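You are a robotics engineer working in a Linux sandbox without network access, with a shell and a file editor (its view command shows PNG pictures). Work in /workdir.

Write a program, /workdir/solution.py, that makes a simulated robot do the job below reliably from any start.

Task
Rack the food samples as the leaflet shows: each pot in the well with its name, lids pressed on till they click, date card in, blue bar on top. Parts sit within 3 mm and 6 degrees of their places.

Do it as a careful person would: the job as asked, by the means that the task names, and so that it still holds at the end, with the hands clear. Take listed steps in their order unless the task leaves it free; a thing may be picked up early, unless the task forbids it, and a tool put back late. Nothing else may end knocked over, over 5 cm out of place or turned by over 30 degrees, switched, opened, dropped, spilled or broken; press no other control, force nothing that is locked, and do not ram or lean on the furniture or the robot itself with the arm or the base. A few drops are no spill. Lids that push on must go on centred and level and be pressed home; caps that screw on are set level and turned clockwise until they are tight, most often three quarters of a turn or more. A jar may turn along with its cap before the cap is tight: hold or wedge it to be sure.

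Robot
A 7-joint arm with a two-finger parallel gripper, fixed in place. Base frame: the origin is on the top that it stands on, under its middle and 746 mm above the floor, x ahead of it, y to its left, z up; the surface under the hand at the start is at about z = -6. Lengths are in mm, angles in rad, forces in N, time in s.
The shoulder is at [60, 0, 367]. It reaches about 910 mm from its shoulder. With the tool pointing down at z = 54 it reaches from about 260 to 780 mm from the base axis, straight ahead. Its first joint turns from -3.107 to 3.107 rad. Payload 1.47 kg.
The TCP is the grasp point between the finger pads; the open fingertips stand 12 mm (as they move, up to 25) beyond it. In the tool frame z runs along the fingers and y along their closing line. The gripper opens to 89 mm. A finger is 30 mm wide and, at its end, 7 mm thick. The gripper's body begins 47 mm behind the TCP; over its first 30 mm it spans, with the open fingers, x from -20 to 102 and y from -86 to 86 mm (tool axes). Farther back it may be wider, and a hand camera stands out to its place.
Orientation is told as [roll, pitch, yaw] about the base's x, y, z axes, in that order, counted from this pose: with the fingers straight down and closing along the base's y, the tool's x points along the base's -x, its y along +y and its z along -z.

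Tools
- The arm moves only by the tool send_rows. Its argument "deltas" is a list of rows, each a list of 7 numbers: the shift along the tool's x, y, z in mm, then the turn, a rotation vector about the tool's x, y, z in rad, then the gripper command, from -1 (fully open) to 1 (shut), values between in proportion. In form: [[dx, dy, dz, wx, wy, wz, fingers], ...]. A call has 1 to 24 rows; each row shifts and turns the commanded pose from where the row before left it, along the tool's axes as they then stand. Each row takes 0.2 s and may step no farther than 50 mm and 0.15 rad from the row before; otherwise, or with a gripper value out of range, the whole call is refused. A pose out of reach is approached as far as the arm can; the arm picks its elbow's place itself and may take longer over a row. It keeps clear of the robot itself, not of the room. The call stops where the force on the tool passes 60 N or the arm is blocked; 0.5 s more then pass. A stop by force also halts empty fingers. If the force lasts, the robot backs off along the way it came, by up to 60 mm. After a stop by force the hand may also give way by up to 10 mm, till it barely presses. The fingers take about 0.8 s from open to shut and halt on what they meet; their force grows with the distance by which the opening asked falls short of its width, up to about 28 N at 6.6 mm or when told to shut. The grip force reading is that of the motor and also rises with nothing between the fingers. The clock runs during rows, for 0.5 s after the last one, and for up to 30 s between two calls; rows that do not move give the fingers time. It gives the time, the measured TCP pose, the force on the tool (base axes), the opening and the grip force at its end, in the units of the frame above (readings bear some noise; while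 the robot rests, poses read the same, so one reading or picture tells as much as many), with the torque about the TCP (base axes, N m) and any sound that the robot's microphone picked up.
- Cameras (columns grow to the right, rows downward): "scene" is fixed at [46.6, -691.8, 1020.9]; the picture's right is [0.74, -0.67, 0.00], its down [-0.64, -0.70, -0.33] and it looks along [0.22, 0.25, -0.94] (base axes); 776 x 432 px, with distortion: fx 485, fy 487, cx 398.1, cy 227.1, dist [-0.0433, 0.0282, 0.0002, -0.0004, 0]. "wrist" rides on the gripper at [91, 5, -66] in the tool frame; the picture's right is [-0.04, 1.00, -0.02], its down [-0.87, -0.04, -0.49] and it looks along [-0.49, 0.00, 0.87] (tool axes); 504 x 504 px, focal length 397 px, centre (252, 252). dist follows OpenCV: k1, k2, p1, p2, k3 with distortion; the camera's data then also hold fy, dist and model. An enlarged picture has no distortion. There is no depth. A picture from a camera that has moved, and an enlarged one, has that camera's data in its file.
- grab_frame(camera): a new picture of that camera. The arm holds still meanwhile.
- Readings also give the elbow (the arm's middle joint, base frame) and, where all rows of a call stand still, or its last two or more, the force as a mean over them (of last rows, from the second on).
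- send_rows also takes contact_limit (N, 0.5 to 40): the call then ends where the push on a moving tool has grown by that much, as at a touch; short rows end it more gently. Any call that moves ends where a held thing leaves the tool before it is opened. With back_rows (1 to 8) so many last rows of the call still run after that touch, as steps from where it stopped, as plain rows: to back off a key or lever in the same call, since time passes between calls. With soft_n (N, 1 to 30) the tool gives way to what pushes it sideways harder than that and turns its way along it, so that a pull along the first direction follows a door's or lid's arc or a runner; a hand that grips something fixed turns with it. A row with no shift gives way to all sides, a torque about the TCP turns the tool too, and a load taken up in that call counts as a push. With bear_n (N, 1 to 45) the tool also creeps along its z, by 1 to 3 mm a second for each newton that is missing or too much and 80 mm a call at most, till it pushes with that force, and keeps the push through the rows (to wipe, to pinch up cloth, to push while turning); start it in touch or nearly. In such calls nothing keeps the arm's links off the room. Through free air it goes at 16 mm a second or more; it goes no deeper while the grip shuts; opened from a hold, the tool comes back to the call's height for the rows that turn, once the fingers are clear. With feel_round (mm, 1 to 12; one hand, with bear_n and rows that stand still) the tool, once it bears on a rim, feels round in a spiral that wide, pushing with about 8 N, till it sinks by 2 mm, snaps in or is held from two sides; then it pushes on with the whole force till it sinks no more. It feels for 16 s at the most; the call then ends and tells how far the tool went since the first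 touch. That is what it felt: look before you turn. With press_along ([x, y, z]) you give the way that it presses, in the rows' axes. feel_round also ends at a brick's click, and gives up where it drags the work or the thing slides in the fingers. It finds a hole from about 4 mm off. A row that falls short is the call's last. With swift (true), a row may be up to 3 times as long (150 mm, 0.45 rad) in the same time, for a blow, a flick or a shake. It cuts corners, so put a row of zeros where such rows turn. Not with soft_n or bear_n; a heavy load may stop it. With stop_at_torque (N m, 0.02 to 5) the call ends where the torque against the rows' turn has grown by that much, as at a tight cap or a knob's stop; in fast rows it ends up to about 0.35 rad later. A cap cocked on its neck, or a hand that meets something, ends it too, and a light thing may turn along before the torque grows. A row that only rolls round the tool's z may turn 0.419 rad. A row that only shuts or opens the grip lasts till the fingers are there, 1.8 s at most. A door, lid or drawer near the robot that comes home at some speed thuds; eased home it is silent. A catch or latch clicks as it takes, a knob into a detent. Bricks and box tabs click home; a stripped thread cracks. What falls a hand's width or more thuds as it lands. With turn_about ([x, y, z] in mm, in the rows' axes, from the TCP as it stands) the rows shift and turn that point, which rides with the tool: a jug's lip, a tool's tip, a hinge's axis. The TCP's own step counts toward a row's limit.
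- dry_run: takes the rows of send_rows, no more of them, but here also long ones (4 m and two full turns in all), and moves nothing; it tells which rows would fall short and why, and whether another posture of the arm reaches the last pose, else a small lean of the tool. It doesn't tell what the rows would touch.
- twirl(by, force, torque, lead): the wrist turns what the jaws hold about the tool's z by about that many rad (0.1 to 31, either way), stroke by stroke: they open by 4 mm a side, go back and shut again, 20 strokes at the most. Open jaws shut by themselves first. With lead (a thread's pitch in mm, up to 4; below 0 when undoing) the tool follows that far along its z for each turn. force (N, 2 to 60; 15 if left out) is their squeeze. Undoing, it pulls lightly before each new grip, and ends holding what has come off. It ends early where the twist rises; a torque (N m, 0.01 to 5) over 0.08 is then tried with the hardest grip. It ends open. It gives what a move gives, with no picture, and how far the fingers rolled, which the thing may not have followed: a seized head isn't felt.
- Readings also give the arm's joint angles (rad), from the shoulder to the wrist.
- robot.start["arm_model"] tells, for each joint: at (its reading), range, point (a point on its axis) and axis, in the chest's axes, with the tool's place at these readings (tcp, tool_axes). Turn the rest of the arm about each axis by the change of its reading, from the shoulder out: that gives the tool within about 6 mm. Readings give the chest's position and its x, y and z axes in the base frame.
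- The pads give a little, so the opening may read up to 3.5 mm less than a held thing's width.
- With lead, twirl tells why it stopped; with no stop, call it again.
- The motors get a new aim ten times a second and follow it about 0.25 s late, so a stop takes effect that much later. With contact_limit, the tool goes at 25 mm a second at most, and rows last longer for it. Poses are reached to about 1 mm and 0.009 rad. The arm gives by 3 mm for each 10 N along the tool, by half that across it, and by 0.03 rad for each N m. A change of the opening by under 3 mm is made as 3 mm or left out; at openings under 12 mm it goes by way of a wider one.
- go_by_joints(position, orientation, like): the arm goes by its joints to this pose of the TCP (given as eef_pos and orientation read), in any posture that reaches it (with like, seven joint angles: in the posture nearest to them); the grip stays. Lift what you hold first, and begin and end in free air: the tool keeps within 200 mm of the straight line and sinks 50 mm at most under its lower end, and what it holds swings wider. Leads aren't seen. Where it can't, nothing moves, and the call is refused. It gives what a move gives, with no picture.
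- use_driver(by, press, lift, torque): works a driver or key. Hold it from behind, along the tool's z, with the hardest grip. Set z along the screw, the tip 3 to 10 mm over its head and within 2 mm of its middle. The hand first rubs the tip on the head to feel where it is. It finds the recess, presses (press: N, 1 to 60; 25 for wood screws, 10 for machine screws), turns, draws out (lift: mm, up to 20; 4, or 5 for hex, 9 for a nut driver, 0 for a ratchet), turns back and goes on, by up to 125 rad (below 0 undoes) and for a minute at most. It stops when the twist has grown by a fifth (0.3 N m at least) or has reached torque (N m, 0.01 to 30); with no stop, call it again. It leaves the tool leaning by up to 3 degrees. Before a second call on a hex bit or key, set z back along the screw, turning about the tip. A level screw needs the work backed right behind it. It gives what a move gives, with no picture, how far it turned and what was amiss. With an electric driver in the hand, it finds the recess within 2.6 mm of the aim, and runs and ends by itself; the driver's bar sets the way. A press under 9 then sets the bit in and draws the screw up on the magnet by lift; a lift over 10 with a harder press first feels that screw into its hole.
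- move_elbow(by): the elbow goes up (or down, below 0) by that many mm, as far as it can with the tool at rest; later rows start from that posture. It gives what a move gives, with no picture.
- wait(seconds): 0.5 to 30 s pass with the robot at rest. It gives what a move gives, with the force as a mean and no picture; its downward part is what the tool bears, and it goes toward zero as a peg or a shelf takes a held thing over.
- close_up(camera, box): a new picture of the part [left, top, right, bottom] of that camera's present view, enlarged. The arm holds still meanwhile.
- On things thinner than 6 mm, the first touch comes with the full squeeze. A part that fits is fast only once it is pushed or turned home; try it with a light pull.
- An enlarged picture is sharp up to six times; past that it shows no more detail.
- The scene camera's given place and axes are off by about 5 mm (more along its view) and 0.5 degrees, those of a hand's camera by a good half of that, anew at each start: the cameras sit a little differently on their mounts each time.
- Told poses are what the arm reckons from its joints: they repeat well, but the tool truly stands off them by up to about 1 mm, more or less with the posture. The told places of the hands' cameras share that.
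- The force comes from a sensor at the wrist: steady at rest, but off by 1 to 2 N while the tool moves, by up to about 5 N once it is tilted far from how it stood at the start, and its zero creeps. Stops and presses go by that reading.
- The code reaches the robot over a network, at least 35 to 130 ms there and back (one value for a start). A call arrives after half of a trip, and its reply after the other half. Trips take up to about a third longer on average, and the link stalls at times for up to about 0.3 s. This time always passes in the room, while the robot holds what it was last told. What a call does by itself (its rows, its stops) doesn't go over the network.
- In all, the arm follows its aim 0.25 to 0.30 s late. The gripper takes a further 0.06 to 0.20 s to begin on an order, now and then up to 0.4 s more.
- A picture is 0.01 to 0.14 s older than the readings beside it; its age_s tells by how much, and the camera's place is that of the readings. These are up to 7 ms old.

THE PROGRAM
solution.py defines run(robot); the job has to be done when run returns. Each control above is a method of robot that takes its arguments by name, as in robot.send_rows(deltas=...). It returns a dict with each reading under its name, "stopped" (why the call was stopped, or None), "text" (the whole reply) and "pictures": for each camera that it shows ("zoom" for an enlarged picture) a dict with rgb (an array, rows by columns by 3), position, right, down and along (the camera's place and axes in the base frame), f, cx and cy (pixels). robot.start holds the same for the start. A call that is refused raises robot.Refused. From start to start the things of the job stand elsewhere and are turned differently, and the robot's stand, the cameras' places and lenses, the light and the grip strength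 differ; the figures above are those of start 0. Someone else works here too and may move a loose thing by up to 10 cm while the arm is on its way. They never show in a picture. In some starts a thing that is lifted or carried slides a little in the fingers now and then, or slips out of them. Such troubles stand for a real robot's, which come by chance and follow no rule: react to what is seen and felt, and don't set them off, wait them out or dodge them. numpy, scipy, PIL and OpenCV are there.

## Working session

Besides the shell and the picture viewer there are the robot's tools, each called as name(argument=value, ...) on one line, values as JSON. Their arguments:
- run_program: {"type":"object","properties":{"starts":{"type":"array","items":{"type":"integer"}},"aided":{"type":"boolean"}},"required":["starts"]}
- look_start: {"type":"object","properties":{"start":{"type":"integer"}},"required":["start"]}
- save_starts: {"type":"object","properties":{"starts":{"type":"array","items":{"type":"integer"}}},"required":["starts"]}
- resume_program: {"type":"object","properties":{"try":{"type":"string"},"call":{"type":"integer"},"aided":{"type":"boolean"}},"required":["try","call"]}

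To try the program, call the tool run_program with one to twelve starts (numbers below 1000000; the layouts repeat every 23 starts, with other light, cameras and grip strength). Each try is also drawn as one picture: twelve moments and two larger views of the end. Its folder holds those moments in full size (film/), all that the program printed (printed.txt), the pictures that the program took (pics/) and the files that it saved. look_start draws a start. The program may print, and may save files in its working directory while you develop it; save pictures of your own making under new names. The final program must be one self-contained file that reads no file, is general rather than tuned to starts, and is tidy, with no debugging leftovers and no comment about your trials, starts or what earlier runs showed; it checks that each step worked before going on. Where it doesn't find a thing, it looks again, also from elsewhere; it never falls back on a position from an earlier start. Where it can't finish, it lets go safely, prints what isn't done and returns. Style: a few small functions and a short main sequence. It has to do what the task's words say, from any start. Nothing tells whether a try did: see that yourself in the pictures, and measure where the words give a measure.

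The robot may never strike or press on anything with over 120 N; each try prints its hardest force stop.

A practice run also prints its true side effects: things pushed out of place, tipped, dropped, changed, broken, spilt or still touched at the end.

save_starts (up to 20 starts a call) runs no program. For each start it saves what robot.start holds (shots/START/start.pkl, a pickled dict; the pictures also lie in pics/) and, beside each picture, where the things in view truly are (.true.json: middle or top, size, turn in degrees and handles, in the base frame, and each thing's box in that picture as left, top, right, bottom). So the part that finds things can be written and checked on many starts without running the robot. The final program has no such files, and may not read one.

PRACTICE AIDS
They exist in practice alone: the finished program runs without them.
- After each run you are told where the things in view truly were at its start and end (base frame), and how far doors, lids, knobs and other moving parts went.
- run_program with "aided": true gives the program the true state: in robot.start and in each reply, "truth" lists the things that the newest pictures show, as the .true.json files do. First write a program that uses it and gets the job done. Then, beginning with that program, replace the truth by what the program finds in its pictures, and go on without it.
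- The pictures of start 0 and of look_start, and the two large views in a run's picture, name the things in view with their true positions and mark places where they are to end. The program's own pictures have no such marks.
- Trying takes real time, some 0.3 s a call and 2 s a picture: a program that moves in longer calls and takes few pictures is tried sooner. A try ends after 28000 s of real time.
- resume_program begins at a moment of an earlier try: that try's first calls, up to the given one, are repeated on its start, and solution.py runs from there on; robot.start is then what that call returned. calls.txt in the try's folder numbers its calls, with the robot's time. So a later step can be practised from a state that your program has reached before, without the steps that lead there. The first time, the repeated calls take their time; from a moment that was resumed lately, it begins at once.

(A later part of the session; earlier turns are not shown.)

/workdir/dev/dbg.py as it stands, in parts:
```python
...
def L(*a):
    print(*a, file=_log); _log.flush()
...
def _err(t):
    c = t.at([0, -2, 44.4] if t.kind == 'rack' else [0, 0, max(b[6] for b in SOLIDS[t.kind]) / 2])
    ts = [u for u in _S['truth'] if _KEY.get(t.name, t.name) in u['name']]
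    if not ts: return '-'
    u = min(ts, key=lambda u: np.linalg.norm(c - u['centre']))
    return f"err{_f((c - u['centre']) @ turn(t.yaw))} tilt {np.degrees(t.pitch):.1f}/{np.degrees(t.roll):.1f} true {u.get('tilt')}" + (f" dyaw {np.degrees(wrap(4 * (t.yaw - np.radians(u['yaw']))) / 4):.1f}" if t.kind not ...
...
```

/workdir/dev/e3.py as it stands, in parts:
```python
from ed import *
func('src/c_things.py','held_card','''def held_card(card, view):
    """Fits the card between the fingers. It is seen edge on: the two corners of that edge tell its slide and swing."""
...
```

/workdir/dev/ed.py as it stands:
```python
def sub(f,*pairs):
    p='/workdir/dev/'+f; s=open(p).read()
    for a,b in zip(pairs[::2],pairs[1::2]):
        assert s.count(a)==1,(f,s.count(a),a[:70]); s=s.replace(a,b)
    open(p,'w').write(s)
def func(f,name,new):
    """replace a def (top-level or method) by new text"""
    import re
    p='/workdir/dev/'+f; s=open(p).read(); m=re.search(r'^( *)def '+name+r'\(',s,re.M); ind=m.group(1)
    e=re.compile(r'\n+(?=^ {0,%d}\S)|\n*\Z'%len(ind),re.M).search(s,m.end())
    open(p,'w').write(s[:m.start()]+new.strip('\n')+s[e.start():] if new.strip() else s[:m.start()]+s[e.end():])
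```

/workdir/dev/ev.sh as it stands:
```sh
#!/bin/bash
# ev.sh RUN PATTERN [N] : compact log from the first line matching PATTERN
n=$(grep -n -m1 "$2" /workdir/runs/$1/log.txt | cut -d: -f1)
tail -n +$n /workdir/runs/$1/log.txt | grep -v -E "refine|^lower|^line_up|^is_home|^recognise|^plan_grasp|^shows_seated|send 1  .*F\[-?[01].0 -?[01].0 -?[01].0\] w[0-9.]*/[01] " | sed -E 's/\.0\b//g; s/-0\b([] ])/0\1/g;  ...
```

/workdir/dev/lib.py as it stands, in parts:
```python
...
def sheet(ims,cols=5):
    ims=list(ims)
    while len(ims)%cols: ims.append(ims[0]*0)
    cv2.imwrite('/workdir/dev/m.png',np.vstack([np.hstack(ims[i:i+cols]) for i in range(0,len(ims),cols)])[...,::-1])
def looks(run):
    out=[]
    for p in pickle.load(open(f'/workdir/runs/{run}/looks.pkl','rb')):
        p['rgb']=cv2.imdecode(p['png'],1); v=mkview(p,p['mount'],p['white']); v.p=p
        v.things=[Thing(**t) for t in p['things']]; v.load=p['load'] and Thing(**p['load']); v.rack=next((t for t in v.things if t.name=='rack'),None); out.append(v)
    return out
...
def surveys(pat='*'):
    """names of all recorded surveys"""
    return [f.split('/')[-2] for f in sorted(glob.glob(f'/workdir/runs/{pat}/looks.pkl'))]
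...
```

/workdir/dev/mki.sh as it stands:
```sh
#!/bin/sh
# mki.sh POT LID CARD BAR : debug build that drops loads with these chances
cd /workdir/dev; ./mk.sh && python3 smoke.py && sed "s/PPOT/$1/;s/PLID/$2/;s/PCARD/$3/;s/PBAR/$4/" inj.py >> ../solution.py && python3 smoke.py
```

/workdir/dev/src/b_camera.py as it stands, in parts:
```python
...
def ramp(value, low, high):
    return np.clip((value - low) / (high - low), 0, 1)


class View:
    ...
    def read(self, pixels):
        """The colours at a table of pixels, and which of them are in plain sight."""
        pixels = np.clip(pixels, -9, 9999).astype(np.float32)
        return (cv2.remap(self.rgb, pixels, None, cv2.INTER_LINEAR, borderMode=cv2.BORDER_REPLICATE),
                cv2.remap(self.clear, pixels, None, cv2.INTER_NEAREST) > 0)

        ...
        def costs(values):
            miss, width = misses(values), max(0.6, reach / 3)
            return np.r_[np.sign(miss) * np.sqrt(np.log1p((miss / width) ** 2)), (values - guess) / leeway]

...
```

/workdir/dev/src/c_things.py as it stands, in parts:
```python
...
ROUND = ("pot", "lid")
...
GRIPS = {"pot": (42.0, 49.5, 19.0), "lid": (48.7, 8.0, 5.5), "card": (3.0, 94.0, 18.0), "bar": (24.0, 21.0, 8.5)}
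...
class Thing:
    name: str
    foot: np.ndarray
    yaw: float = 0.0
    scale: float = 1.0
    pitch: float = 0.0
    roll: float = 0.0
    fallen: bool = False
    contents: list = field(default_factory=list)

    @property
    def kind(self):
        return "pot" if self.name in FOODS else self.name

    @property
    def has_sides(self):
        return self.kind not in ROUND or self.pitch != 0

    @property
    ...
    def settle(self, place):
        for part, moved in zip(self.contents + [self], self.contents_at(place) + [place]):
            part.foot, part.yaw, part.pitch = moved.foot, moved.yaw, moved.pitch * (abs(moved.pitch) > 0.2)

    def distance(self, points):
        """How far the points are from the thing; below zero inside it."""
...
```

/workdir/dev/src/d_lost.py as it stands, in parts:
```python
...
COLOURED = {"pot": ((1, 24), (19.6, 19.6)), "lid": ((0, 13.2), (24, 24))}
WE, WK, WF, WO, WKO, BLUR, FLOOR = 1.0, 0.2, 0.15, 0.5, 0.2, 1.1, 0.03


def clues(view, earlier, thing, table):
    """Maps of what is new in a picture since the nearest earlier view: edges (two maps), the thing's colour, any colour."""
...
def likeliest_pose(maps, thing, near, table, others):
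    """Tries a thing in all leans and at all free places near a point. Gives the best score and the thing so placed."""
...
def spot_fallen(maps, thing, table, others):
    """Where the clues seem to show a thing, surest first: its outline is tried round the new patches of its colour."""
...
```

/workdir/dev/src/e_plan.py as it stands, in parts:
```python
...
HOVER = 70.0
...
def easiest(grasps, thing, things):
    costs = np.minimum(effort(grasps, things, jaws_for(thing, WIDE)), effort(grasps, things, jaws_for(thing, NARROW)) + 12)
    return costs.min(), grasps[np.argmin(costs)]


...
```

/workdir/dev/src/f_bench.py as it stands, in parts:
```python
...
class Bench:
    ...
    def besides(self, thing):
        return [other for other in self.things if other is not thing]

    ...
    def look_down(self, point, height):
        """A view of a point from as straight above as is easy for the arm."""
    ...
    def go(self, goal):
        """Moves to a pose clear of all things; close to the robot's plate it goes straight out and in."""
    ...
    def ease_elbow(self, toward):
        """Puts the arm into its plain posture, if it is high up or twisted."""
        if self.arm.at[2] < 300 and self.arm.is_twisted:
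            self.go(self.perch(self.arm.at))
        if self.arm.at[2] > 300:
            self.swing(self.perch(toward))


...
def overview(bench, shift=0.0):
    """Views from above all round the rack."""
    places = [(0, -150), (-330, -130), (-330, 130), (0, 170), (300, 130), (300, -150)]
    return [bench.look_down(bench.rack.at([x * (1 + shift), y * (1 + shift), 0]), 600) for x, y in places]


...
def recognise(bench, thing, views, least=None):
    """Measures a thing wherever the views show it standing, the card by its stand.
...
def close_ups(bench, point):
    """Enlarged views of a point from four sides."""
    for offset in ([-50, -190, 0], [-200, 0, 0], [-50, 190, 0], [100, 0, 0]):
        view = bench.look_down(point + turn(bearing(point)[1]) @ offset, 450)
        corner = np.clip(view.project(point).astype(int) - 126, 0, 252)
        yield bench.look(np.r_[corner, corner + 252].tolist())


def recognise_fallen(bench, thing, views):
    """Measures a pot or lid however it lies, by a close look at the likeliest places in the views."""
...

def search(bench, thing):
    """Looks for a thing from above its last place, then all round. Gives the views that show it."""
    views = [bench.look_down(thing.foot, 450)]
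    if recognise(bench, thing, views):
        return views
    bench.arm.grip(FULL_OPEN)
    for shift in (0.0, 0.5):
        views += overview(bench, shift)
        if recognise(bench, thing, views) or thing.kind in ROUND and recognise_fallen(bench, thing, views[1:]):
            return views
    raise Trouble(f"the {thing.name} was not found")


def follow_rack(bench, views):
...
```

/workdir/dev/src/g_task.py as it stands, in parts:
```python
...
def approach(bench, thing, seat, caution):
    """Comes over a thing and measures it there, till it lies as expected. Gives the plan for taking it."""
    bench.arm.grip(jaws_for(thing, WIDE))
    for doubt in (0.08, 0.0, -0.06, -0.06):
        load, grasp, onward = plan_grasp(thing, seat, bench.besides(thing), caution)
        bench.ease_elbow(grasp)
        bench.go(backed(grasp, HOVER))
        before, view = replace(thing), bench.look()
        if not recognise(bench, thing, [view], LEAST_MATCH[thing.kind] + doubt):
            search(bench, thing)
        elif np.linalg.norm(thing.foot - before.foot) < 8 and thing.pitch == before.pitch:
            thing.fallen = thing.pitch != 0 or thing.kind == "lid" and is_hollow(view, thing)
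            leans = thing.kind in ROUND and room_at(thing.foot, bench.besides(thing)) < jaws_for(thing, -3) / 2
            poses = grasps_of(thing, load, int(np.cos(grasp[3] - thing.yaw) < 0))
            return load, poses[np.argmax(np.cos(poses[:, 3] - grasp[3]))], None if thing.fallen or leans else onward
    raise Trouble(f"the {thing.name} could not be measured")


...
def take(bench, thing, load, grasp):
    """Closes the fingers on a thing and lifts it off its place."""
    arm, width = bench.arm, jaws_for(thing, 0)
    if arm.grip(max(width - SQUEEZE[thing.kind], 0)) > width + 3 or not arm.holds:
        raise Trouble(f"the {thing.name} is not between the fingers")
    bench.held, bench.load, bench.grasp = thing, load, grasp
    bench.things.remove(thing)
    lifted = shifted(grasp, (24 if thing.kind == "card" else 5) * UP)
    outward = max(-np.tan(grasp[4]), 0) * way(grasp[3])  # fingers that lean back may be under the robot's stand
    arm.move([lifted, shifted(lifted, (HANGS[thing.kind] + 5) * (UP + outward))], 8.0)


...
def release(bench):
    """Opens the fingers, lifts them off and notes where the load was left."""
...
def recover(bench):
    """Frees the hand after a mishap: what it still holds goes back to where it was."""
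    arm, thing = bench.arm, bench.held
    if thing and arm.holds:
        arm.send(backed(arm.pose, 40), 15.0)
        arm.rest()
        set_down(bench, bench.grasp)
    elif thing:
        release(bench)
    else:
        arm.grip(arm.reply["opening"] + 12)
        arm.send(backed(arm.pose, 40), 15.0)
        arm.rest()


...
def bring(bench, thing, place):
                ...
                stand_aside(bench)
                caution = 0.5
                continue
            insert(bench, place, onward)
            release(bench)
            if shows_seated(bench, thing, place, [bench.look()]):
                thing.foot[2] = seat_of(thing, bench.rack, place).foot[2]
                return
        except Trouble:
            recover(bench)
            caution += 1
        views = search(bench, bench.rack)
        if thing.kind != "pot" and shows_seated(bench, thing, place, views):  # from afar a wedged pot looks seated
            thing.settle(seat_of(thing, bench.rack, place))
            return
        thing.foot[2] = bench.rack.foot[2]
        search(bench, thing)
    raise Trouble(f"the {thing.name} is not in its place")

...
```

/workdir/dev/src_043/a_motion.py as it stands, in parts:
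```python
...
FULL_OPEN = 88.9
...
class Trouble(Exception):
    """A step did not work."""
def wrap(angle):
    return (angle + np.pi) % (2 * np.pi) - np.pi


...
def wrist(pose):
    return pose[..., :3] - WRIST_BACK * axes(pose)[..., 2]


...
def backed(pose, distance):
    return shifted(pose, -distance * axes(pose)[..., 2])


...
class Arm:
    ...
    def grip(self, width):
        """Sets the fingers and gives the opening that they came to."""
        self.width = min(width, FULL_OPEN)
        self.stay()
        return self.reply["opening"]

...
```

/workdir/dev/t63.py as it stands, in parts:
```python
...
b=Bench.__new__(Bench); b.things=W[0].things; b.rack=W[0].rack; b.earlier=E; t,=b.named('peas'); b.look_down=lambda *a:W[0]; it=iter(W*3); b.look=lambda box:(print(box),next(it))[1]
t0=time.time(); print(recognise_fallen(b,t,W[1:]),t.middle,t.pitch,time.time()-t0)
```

```bash
cd /workdir/dev && cat > t64.py <<'E'
from lib import *
ims=[]
for run,ids in [a.split(':') for a in sys.argv[1:]]:
    V=looks(run)
    for i in ids.split(','):
        v=V[int(i)]; ims.append(cv2.resize(np.clip(v.rgb*1.2,0,255).astype(np.uint8),(380,380),interpolation=cv2.INTER_AREA))
    print(v.rgb.shape)
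sheet(ims,4)
E
grep -B14 -m4 '!! fallen' ../runs/045_start169/log.txt | grep -E 'look' | tail -4; grep -B14 -m1 '!! fallen' ../runs/045_start182/log.txt | grep -E 'look'|tail -1;  grep -B14 -m3 '!! fallen' ../runs/045_start182/log.txt | grep -E 'look'|tail -1
```

```text
    look 67 #213
    look 68 #215
    look 69 #218
    look 70 #220
    look 34 #123
    look 68 #255
```

```bash
cd /workdir/dev && python3 t64.py 045_start165:55,57,59,61 045_start169:64,66,68,70 045_start182:32,34,66,68
```

```text
(504, 504, 3)
(504, 504, 3)
(504, 504, 3)
```

View /workdir/dev/m.png

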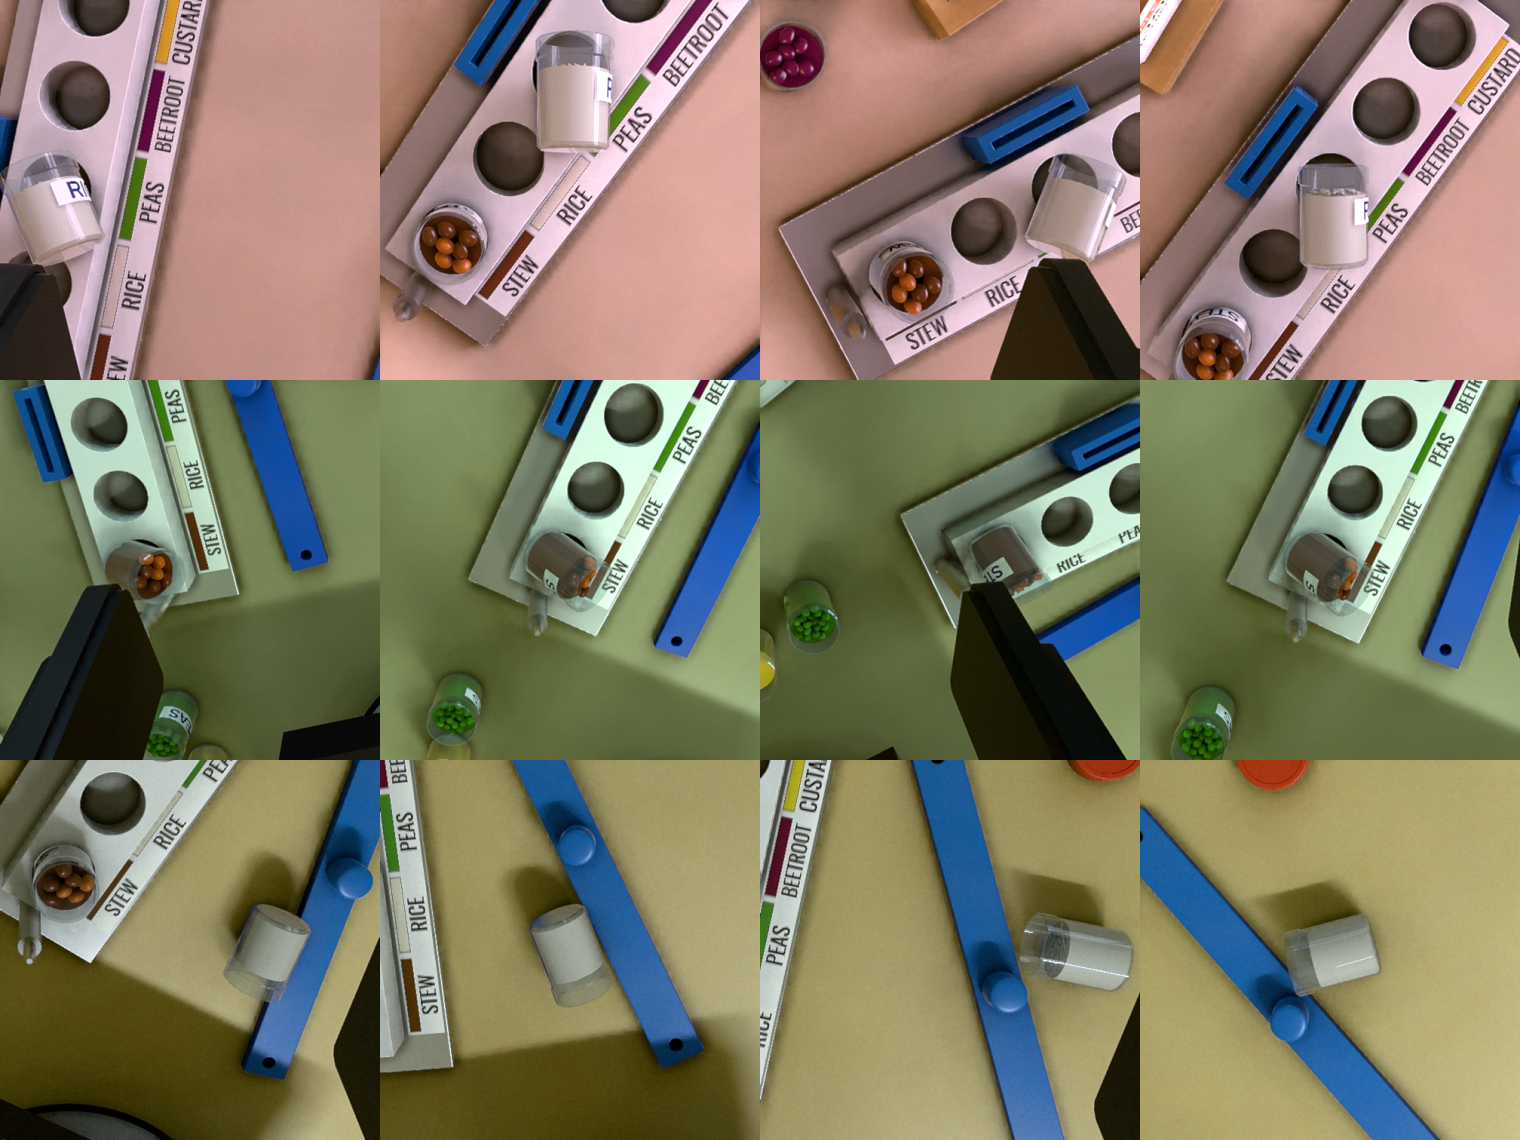

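```bash
cd /workdir/dev && cat > t65.py <<'E'
import glob,re,sys,numpy as np
n=0
for d in sorted(glob.glob('/workdir/runs/0[34]*')):
    try: T=open(d+'/log.txt').read().split('\n')
    except: continue
    n+=1; cur=None; out=[]
    for i,l in enumerate(T):
        if l.startswith('bring'): cur=l.split()[1]
        if 'TROUBLE' in l and 'in bring' not in l and ('left the tool' in l or 'slipped' in l) and cur not in('lid',) and 'TROUBLE' not in T[i-1]:
            p=next(x for x in T[i::-1] if x.startswith('    #')); z=re.search(r't\d+ \[\S+ \S+ (\S+)\]',p)[1]
            m=next((x for x in T[i:i+90] if 'moved' in x and {'card':'date'}.get(cur,cur) in x),None)
            out.append(f"{cur[:3]}/{l.split()[3][:3]} z{float(z):.0f}>"+(re.sub(r'.*, (\S+)\.0\] tilt (\S+)',r'\1,t\2',m) if m else '-'))
    if out: print(d.split('/')[-1][:3],d.split('start')[1],' '.join(out))
print(n)
E
python3 t65.py
```

```text
034 92 ric/ins z83>23,t0
034 94 cus/set z88>15,t89
034 95 cus/set z97>22,t91
036 103 bee/ins z93>14,t88
036 105 bee/set z95>13,t89
037 109 cus/ins z79>17,t0
037 111 cus/tak z91>21,t0
037 113 bee/set z92>25,t0
038 118 pea/set z84>14,t89
039 130 bee/tak z92>25,t0
040 136 bee/tak z87>-
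040 149 ric/low z75>21,t0
041 147 cus/ins z98>18,t0
041 151 ste/ins z89>14,t89
042 160 ric/tak z82>89,t0
042 182 pea/ins z135>25,t0 cus/tak z88>18,t89 cus/tak z70>18,t89 cus/set z71>18,t88
044 169 ste/tak z68>18,t89
044 173 cus/low z31>19,t89
045 182 ric/tak z70>18,t89 ric/tak z66>18,t89
045 183 ste/set z60>13,t89 ste/ins z102>12,t89
045 185 ric/tak z81>19,t0 pea/ins z80>12,t89 pea/tak z60>12,t89
111
```

```bash
cd /workdir/dev && ./ev.sh 045_start182 '!! fallen rice' 400 | grep -v -E 'go_b|^look|^search|^-> err|^-> False|send 1  .* 3[0-9][0-9]\.?[0-9]?\] ' | head -75
```

```text
!! fallen rice 0.89 err[-0.1 0.8 -0.2] tilt 92.7/0 true 89 0.75 err[0.4 0.5 -0.3] tilt 91.2/0 true 89
#126 send 11  [-13.7 -286.5 104.2] [0 -0.2 0.17] F[0 0 0] w69.6/0  
#127 send 15 cl8 [-0.3 -284.2 34.6] [0 -0.2 0.17] F[0 0 0] w69.6/0  
#128 send 1  [-0.3 -284.3 34.6] [0 -0.2 0.17] F[0 0 0] w53.1/16  
#129 send 9 cl8 [-35.3 -284.6 36.8] [0 -0.2 0.17] F[0 0 -1] w53.1/16  
#131 send 5  [-48.8 -286.5 104.7] [0 -0.2 0.17] F[0 0 -1] w69.6/0  
approach rice rice
-> [-34.54 -267.18 33.58 4.88 -0.2] stretch 264 spin 0.5 regrasp
#133 send 14  [-32.2 -281.3 102] [0 -0.2 1.74] F[0 0 -1] w61.5/0  
moved rice sample pot [4, -284, 18] [-30, -284, 18] tilt 89
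moved keeper bar [-14, -352, 13] [-38, -360, 13] tilt 0
reach_round rice
#137 send 13 cl8 [-33.9 -265.9 33.1] [0 -0.2 1.78] F[0 0 0] w61.5/0  
take rice rice
#138 send 1  [-34.3 -266.1 33.9] [0 -0.2 1.79] F[0 0 0] w38.7/17  
#139 send 5  [-32.7 -272.1 69] [0 -0.2 1.79] F[0 0 -2] w38.7/16  
set_down
#140 send 24  [-27.3 -355.7 67.7] [0 -0.22 0.18] F[0 0 -1] w38.7/17  
#141 send 11  [-53.4 -406.6 67.7] [0 -0.22 -0.52] F[0 0 -1] w38.7/16  
#142 send 16 cl4 [-52.8 -406.6 33.5] [0 -0.22 -0.52] F[0 0 0] w38.7/17  TOUCH 16
-> above -2
release
#144 send 5  [-66.4 -398.6 102.1] [0 -0.22 -0.52] F[0 -1 -1] w51.9/0  
#147 send 11  [6.4 -440.6 76.6] [0 0.85 -0.52] F[0 -1 -1] w62.1/0  
reach_round rice
#149 send 12 cl8 [-39.2 -413.8 31.4] [0.01 0.85 -0.52] F[0 -1 2] w62.4/0  
take rice rice
#150 send 1  [-40.1 -414.8 33.9] [0.01 0.85 -0.52] F[0 -1 8] w35.7/0  
!! TROUBLE in take the rice is not between the fingers
recover
#152 send 3  [-14.1 -428.2 60.6] [0 0.86 -0.51] F[0 0 -1] w47.7/0  
#154 send 19  [-25.9 -502.5 345.2] [0 0 1.4] F[0 0 -1] w47.7/0  
moved rice sample pot [-30, -284, 18] [-85, -398, 18] tilt 89
moved keeper bar [-38, -360, 13] [-46, -366, 13] tilt 0
#158 send 19  [-111.6 -367.3 349.7] [0 0.57 1.2] F[0 0 -1] w47.7/0  
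#180 send 19  [-229.2 -285.5 348.9] [0 0.59 0.84] F[0 0 -1] w88.8/0  
#185 send 19  [-93.4 -338.9 370.6] [0 0.19 1.22] F[0 0 -1] w88.8/0  
#190 send 19  [83.5 -405.6 348.2] [0 0.58 1.7] F[0 0 -1] w88.8/0  
!! fallen rice 0.79 err[0.3 -1.1 -0.4] tilt 91/0 true 89 0.63 err[0.1 -0.8 0.5] tilt 88.3/0 true 89
approach rice rice
-> [-64.59 -400.47 35.78 3.06 0] stretch 354 spin -1.4 regrasp
#202 send 12  [-65.1 -399.6 105.8] [0 0 -0.08] F[0 0 0] w62.1/0  
reach_round rice
#206 send 13 cl8 [-64.8 -403.7 48.5] [0 0 -0.06] F[0 -1 1] w62.1/0  TOUCH 13
!! TROUBLE in reach_round the fingers did not get round the rice
recover
#208 send 3  [-64.2 -403.1 88.1] [0 0 -0.06] F[0 0 -1] w74.1/0  
#210 send 12  [-90.7 -486.3 344.6] [0 0 1.27] F[0 -1 -1] w74.1/0  
moved keeper bar [-46, -366, 13] [-47, -370, 13] tilt 0
#214 send 19  [-125.6 -365.2 348.1] [0 0.61 1.17] F[0 -1 -1] w74.1/0  
#236 send 19  [-229.7 -285.6 349.3] [0 0.59 0.85] F[0 0 -1] w88.8/0  
#241 send 19  [-92.6 -339 370.6] [0 0.2 1.22] F[0 0 -1] w88.8/0  
#246 send 19  [83.3 -406 348.8] [0 0.58 1.69] F[0 -1 -1] w88.8/0  
!! fallen rice 0.78 err[0.2 -0.2 -1.1] tilt 91.2/0 true 89 0.61 err[0 -0.1 1.3] tilt 87.8/0 true 89
approach rice rice
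-> [-64.58 -401.88 36.74 3.05 0] stretch 355 spin -1.4 regrasp
#258 send 13  [-65.1 -401.7 106.2] [0 0 -0.09] F[0 -1 -1] w62.1/0  
reach_round rice
#262 send 13 cl8 [-64.7 -401.5 48.4] [0 0 -0.06] F[0 -1 0] w62.1/0  TOUCH 13
!! TROUBLE in reach_round the fingers did not get round the rice
recover
#264 send 3  [-64.7 -401.5 88.2] [0 0 -0.06] F[0 -1 -1] w74.1/0  
#266 send 12  [-91.5 -486.1 345.3] [0 0 1.27] F[0 -1 -1] w74.1/0  
moved keeper bar [-47, -370, 13] [-46, -374, 13] tilt 0
#270 send 19  [-125.4 -365 348.8] [0 0.62 1.16] F[0 0 -1] w74.1/0  
#292 send 19  [-230.3 -285.7 348.7] [0 0.59 0.84] F[0 -1 -1] w88.8/0  
#297 send 19  [-92.2 -338.6 369.5] [0.01 0.19 1.22] F[0 -1 -1] w88.8/0  
#302 send 19  [81.4 -406.6 349.5] [0 0.59 1.68] F[0 -1 -1] w88.8/0  
!! fallen rice 0.79 err[0.9 0 -2.1] tilt 90.8/0 true 89 0.59 err[0.7 0.1 0.7] tilt 89.7/0 true 89
approach rice rice
-> [-65.92 -403.3 35.48 9.31 0] stretch 357 spin -1.4 regrasp
#314 send 13  [-66.4 -403.3 104.8] [0 0 -0.11] F[0 0 -1] w62.1/0  
reach_round rice
#318 send 12 cl8 [-65.8 -404.4 48.6] [0 0 -0.09] F[0 -1 1] w62.1/0  TOUCH 12
!! TROUBLE in reach_round the fingers did not get round the rice
```

```bash
cd /workdir/dev && grep -n -E 'moved (keeper|card|date|sample rack)|INJECT|^bring' ../runs/045_start182/log.txt | head -8;  grep -n -E 'moved (keeper|card|date|sample rack)|INJECT|^bring' ../runs/045_start176/log.txt | head; grep -n -E 'moved (keeper|card|sample rack)|INJECT|^bring' ../runs/045_start183/log.txt | head -12; ./ev.sh 045_start182 'INJECT rice' 12;  ./ev.sh 045_start176 'INJECT stew' 6
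```

```text
148:bring stew
197:bring rice
219:!! INJECT rice 12 of 17
233:      moved keeper bar [38.0, -354.0, 13.0] [-14.0, -352.0, 13.0] tilt 0
327:      moved keeper bar [-14.0, -352.0, 13.0] [-38.0, -360.0, 13.0] tilt 0
365:      moved keeper bar [-38.0, -360.0, 13.0] [-46.0, -366.0, 13.0] tilt 0
472:      moved keeper bar [-46.0, -366.0, 13.0] [-47.0, -370.0, 13.0] tilt 0
582:      moved keeper bar [-47.0, -370.0, 13.0] [-46.0, -374.0, 13.0] tilt 0
226:bring stew
301:!! INJECT stew 18 of 22
315:      moved keeper bar [411.0, 291.0, 13.0] [388.0, 300.0, 13.0] tilt 0
126:bring stew
149:!! INJECT stew 17 of 25
618:bring rice
640:!! INJECT rice 6 of 21
832:bring peas
855:!! INJECT peas 17 of 21
869:      moved keeper bar [493.0, -26.0, 7.0] [490.0, -14.0, 7.0] tilt 0
1031:bring beetroot
1053:!! INJECT beetroot 38 of 41
1231:bring custard
1289:!! INJECT custard 8 of 14
1304:      moved card stand [443.0, -296.0, 3.0] [447.0, -308.0, 3.0] tilt 0
!! INJECT rice 12 of 17
#73 send 15  [136.1 -332.1 126.8] [0 0 1.42] F[0 0 -1] w49.5/0  
!! TROUBLE in insert injected drop
recover
release
#76 send 5  [135.9 -332.2 196.4] [0 0 1.42] F[0 0 -1] w51.6/0  
search rack
#78 send 8  [172.9 -496.9 345.3] [0 0 1.79] F[0 0 -1] w51.6/0  
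#79 go_b 0  [120.8 -396 351.4] [0 0.53 1.79] F[0 0 0] w51.6/0  
moved rice sample pot [-32, -338, 25] [4, -284, 18] tilt 89
moved keeper bar [38, -354, 13] [-14, -352, 13] tilt 0
look 19 #81
!! INJECT stew 18 of 22
#72 send 21  [576.3 379.1 126.9] [0 0 -2.11] F[0 0 0] w51.2/0  
!! TROUBLE in insert injected drop
recover
release
#75 send 5  [576.4 380.1 196.7] [0 0 -2.11] F[0 0 0] w54.1/0  
```

```bash
cd /workdir/dev && ./ev.sh 045_start185 'INJECT rice' 60 | grep -v -E 'go_b|^look|send 1  .* 3[0-9][0-9]\.?[0-9]?\] ' | head -32; echo ......; ./ev.sh 045_start185 'INJECT peas' 90 | grep -E 'moved|^->|TROUBLE' | head -20; echo .....; grep -B12 'out of reach' ../runs/045_start185/log.txt | cut -c1-170
```

```text
!! INJECT rice 3 of 6
#172 send 6  [-141.5 348.5 80.7] [0 0.5 -0.26] F[0 0 0] w52.3/0  
!! TROUBLE in set_down injected drop
recover
release
#175 send 5  [-108.5 339.7 141.6] [0 0.5 -0.26] F[1 1 -1] w54.2/0  
search rack
#177 send 12  [-6 505.8 345.2] [0 0 -1.44] F[1 0 0] w53.8/0  
moved rice sample pot [-163, 350, 19] [-120, 382, 12] tilt 89
-> err[-0.1 -0.6 -0.4] tilt 0/0 true 0 dyaw -0.2
search rice
#181 send 19  [-34.1 374.4 353.4] [0 0.39 -1.34] F[1 1 0] w53.8/0  
-> False
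-> err[-5.2 -1 7] tilt 0/0 true 89
approach rice rice
-> [-123.35 380.96 46.57 -3.14 0.3] stretch 333 spin 1.1 regrasp
#205 send 13  [-102.5 381.2 113.8] [0 0.3 0] F[0 0 0] w64/0  
-> err[-11.9 -1.9 7] tilt 0/0 true 89
reach_round rice
#209 send 12 cl8 [-130.1 380.8 46.6] [0 0.3 0] F[0 0 0] w64/0  
-> in place rice [4.5 1.3 0] 0.35 err[-11.9 -1.9 7] tilt 0/0 true 89
take rice rice
!! TROUBLE in take the rice is not between the fingers
recover
#214 send 3  [-118.1 380.1 85] [0 0.3 0] F[0 0 0] w49.9/0  
search rack
#216 send 13  [-5.2 505.7 345.6] [0 0 -1.44] F[1 0 0] w49.9/0  
-> err[-0.2 -0.6 -0.4] tilt 0/0 true 0 dyaw -0.2
search rice
#220 send 19  [-35.1 378.9 351.4] [0 0.43 -1.34] F[0 0 0] w49.9/0  
-> False
......
!! TROUBLE in insert injected drop
moved peas sample pot [66, 283, 19] [284, 409, 56] tilt 0
-> err[-0.3 -0.7 -0.4] tilt 0/0 true 0 dyaw -0.2
-> err[-1.6 1.4 -37] tilt 0/0 true 0
-> [281.69 413.2 47.49 1.83 -0.4] stretch 476 spin 0.8 regrasp
-> False
-> err[3.2 -4.3 -37] tilt 0/0 true 0
-> [279.89 411.96 50.69 2.36 -0.8] stretch 490 spin 1.3 regrasp
-> err[17.6 -14.5 -37] tilt 0/0 true 0
-> [292.66 389.35 50.69 0.52 0.8] stretch 298 spin -0.5 regrasp
-> False
-> err[-2.1 -1.4 -37] tilt 0/0 true 0
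-> [280.83 411.75 48.49 1.83 -0.5] stretch 495 spin 0.8 regrasp
-> err[2.8 -9.5 -37] tilt 0/0 true 0
!! TROUBLE in approach the peas could not be measured
-> err[-0.4 -0.6 -0.4] tilt 0/0 true 0 dyaw -0.2
-> err[0.4 -3.2 -37] tilt 0/0 true 0
-> [275.55 400.62 50.69 0.52 0.8] stretch 301 spin -0.6 regrasp
-> err[2.1 -3.4 -37] tilt 0/0 true 0
-> above -5.7
.....
recognise peas
      refine peas d [-0.0 -0.6 0.5] m 0.66 err[0.2 0.1 -1.7] tilt 90.4/0.0 true 89
      refine rice d [0.4 3.2 0.0] m 0.25 err[-9.2 211.9 -12.0] tilt 0.0/0.0 true 0
  -> err[0.2 0.1 -1.7] tilt 90.4/0.0 true 89
reach_round peas
    #806 send 1  t1207 [199.1 481.3 63.1] [0.0 0.8 -2.22] F[-0.0 -1.0 0.0] w64.7/0 q[1.8 0.8 -0.3 2.5 0.4 -0.8 0.4]  
    #807 send 13 {'contact_limit': 8.0} t1210 [225.4 515.1 21.1] [0.0 0.8 -2.22] F[-0.0 -0.0 0.0] w64.7/0 q[1.7 1.0 -0.3 2.3 0.4 -0.8 0.4]  
take peas peas
    #808 send 1  t1212 [225.4 515.0 21.2] [0.0 0.8 -2.22] F[-0.0 -1.0 1.0] w42.1/17 q[1.7 1.0 -0.3 2.3 0.4 -0.8 0.4]  
    #809 send 5  t1214 [225.1 515.7 56.4] [0.0 0.8 -2.22] F[-0.0 -0.0 -1.0] w42.1/18 q[1.8 0.9 -0.3 2.3 0.4 -0.7 0.3]  
set_down
    #810 send 24  t1219 [530.2 467.5 66.8] [-0.01 0.8 3.02] F[-0.0 -1.0 -0.0] w42.1/18 q[1.0 1.6 0.4 0.5 1.8 -1.1 -1.4]  
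!! TROUBLE in set_down the hand did not arrive (out of reach)
```

```bash
cd /workdir/dev && cat ed.py && cp -r src src_045 && cat > e1.py <<'E'
from ed import *
func('f_bench','recognise_fallen','''def recognise_fallen(bench, thing, views, least):
    """Measures a pot or lid however it lies, by a close look at the likeliest places, and the things that it may have knocked."""
    others, table, results = bench.besides(thing), bench.rack.foot[2], [(0.0, thing)]

    def mapped(some):
        return {view: clues(view, bench.earlier, thing, table) for view in some}

    for _, guess in spot_fallen(mapped(views), thing, table, others)[:3]:
        results.append(likeliest_pose(mapped(close_ups(bench, guess.middle)), thing, guess.middle, table, others))
        L("!! fallen", thing.name, round(_, 2), _err(guess), round(results[-1][0], 2), _err(results[-1][1]))  # DEV
        if results[-1][0] > SURELY_FALLEN:
            break
    score, found = min(results, key=best_first)
    if score > least:
        thing.settle(found)
        for other in others:
            if other.kind in GRIPS and other not in bench.rack.contents and other.distance(thing.middle) < 200:
                recognise(bench, other, views)
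    return score > least
''')
func('f_bench','search','''def search(bench, thing):
    """Looks for a thing from above its last place, then all round. Gives the views that show it."""
    views, rolls = [bench.look_down(thing.foot, 450)], thing.kind in ROUND
    if not (rolls and thing.fallen) and recognise(bench, thing, views):
        return views
    bench.arm.grip(FULL_OPEN)
    for shift, least in ((0.0, SURELY_FALLEN), (0.5, PERHAPS_FALLEN)):
        views += overview(bench, shift)
        if (not thing.fallen and recognise(bench, thing, views) or rolls and recognise_fallen(bench, thing, views[1:], least)
                or thing.fallen and recognise(bench, thing, views)):
            return views
    raise Trouble(f"the {thing.name} was not found")
''')
sub('d_lost','WE, WK, WF, WO, WKO, BLUR, FLOOR = 1.0, 0.2, 0.15, 0.5, 0.2, 1.1, 0.03\n','# The scores at which a close look is believed at once, and for want of a better one.\nSURELY_FALLEN, PERHAPS_FALLEN = 0.42, 0.3\nWE, WK, WF, WO, WKO, BLUR, FLOOR = 1.0, 0.2, 0.15, 0.5, 0.2, 1.1, 0.03\n')
sub('c_things','    contents: list = field(default_factory=list)\n','    contents: list = field(default_factory=list)\n    vain_grasps: list = field(default_factory=list)\n')
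sub('e_plan','''    return costs.min(), grasps[np.argmin(costs)]''','''    for vain in thing.vain_grasps:
        costs += 15 * ramp(np.linalg.norm(wrist(grasps) - wrist(vain), axis=1) + 100 * np.abs(wrap(grasps[:, 3] - vain[3])), 90, 0)
    return costs.min(), grasps[np.argmin(costs)]''')
sub('g_task','''        bench.ease_elbow(grasp)
        bench.go(backed(grasp, HOVER))
        before, view''','''        thing.vain_grasps += [grasp] * (caution > 1)
        bench.ease_elbow(grasp)
        bench.go(backed(grasp, HOVER))
        before, view''','''    bench.things.remove(thing)
''','''    bench.things.remove(thing)
    thing.vain_grasps.clear()
''','''    elif thing:
        release(bench)
''','''    elif thing:
        release(bench)
        thing.fallen = True
''')
E
python3 e1.py; grep -n 'fallen' src/g_task.py
```

```text
def sub(f,*pairs):
    p='/workdir/dev/'+f; s=open(p).read()
    for a,b in zip(pairs[::2],pairs[1::2]):
        assert s.count(a)==1,(f,s.count(a),a[:70]); s=s.replace(a,b)
    open(p,'w').write(s)
def func(f,name,new):
    """replace a def (top-level or method) by new text"""
    import re
    p='/workdir/dev/'+f; s=open(p).read(); m=re.search(r'^( *)def '+name+r'\(',s,re.M); ind=m.group(1)
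    e=re.compile(r'\n+(?=^ {0,%d}\S)|\n*\Z'%len(ind),re.M).search(s,m.end())
    open(p,'w').write(s[:m.start()]+new.strip('\n')+s[e.start():] if new.strip() else s[:m.start()]+s[e.end():])
20:    """If a fallen pot lies close along another thing, the fingers take it by its ends and draw it away."""
50:            thing.fallen = thing.pitch != 0 or thing.kind == "lid" and is_hollow(view, thing)
53:            return load, poses[np.argmax(np.cos(poses[:, 3] - grasp[3]))], None if thing.fallen or leans else onward
114:    """Stands the load on a free place; a fallen one is righted there by quarter turns, each with a new grip."""
118:    quarters = int(lean != 0) if thing.pitch else 2 * thing.fallen
231:            if caution < 3 and not thing.fallen and not is_in_place(bench, thing):Traceback (most recent call last):
  File "/workdir/dev/e1.py", line 2, in <module>
    func('f_bench','recognise_fallen','''def recognise_fallen(bench, thing, views, least):
    ~~~~^^^^^^^^^^^^^^^^^^^^^^^^^^^^^^^^^^^^^^^^^^^^^^^^^^^^^^^^^^^^^^^^^^^^^^^^^^^^^^^^^^
        """Measures a pot or lid however it lies, by a close look at the likeliest places, and the things that it may have knocked."""
        ^^^^^^^^^^^^^^^^^^^^^^^^^^^^^^^^^^^^^^^^^^^^^^^^^^^^^^^^^^^^^^^^^^^^^^^^^^^^^^^^^^^^^^^^^^^^^^^^^^^^^^^^^^^^^^^^^^^^^^^^^^^^^^
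    ...<16 lines>...
        return score > least
        ^^^^^^^^^^^^^^^^^^^^
    ''')
    ^^^^
  File "/workdir/dev/ed.py", line 9, in func
    p='/workdir/dev/'+f; s=open(p).read(); m=re.search(r'^( *)def '+name+r'\(',s,re.M); ind=m.group(1)
                           ~~~~^^^
FileNotFoundError: [Errno 2] No such file or directory: '/workdir/dev/f_bench'
```

```bash
cd /workdir/dev && sed -i "s#p='/workdir/dev/'+f;#p='/workdir/dev/'+(f if '.' in f else 'src/'+f+'.py');#" ed.py && python3 e1.py && python3 - <<'E'
from ed import *
sub('g_task','''                return
        except Trouble:
''','''                return
            thing.fallen = True
        except Trouble:
''')
E
cat > t66.py <<'E'
# stage-2 test set: four zoomed views with truth
import lib,re
from lib import *
def cases(run):
    T=open(f'/workdir/runs/{run}/log.txt').read().split('\n'); V=None; out=[]
    for i,l in enumerate(T):
        if l.startswith('!! fallen'):
            V=V or looks(run); k=int(next(x for x in T[i::-1] if x.startswith('    look')).split()[1])
            out.append((run,k,l.split()[2],l))
    return out
if __name__=='__main__':
    for r in surveys(sys.argv[1]): print(r,[(c[1],c[2][:3]) for c in cases(r)])
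E
./mki.sh 0.9 0.6 0 0
```

```text
1707 ../solution.py
Stopped: the rice is not in its place. Not done: pots, lids, date card, bar.
smoke done
Stopped: the rice is not in its place. Not done: pots, lids, date card, bar.
smoke done
```

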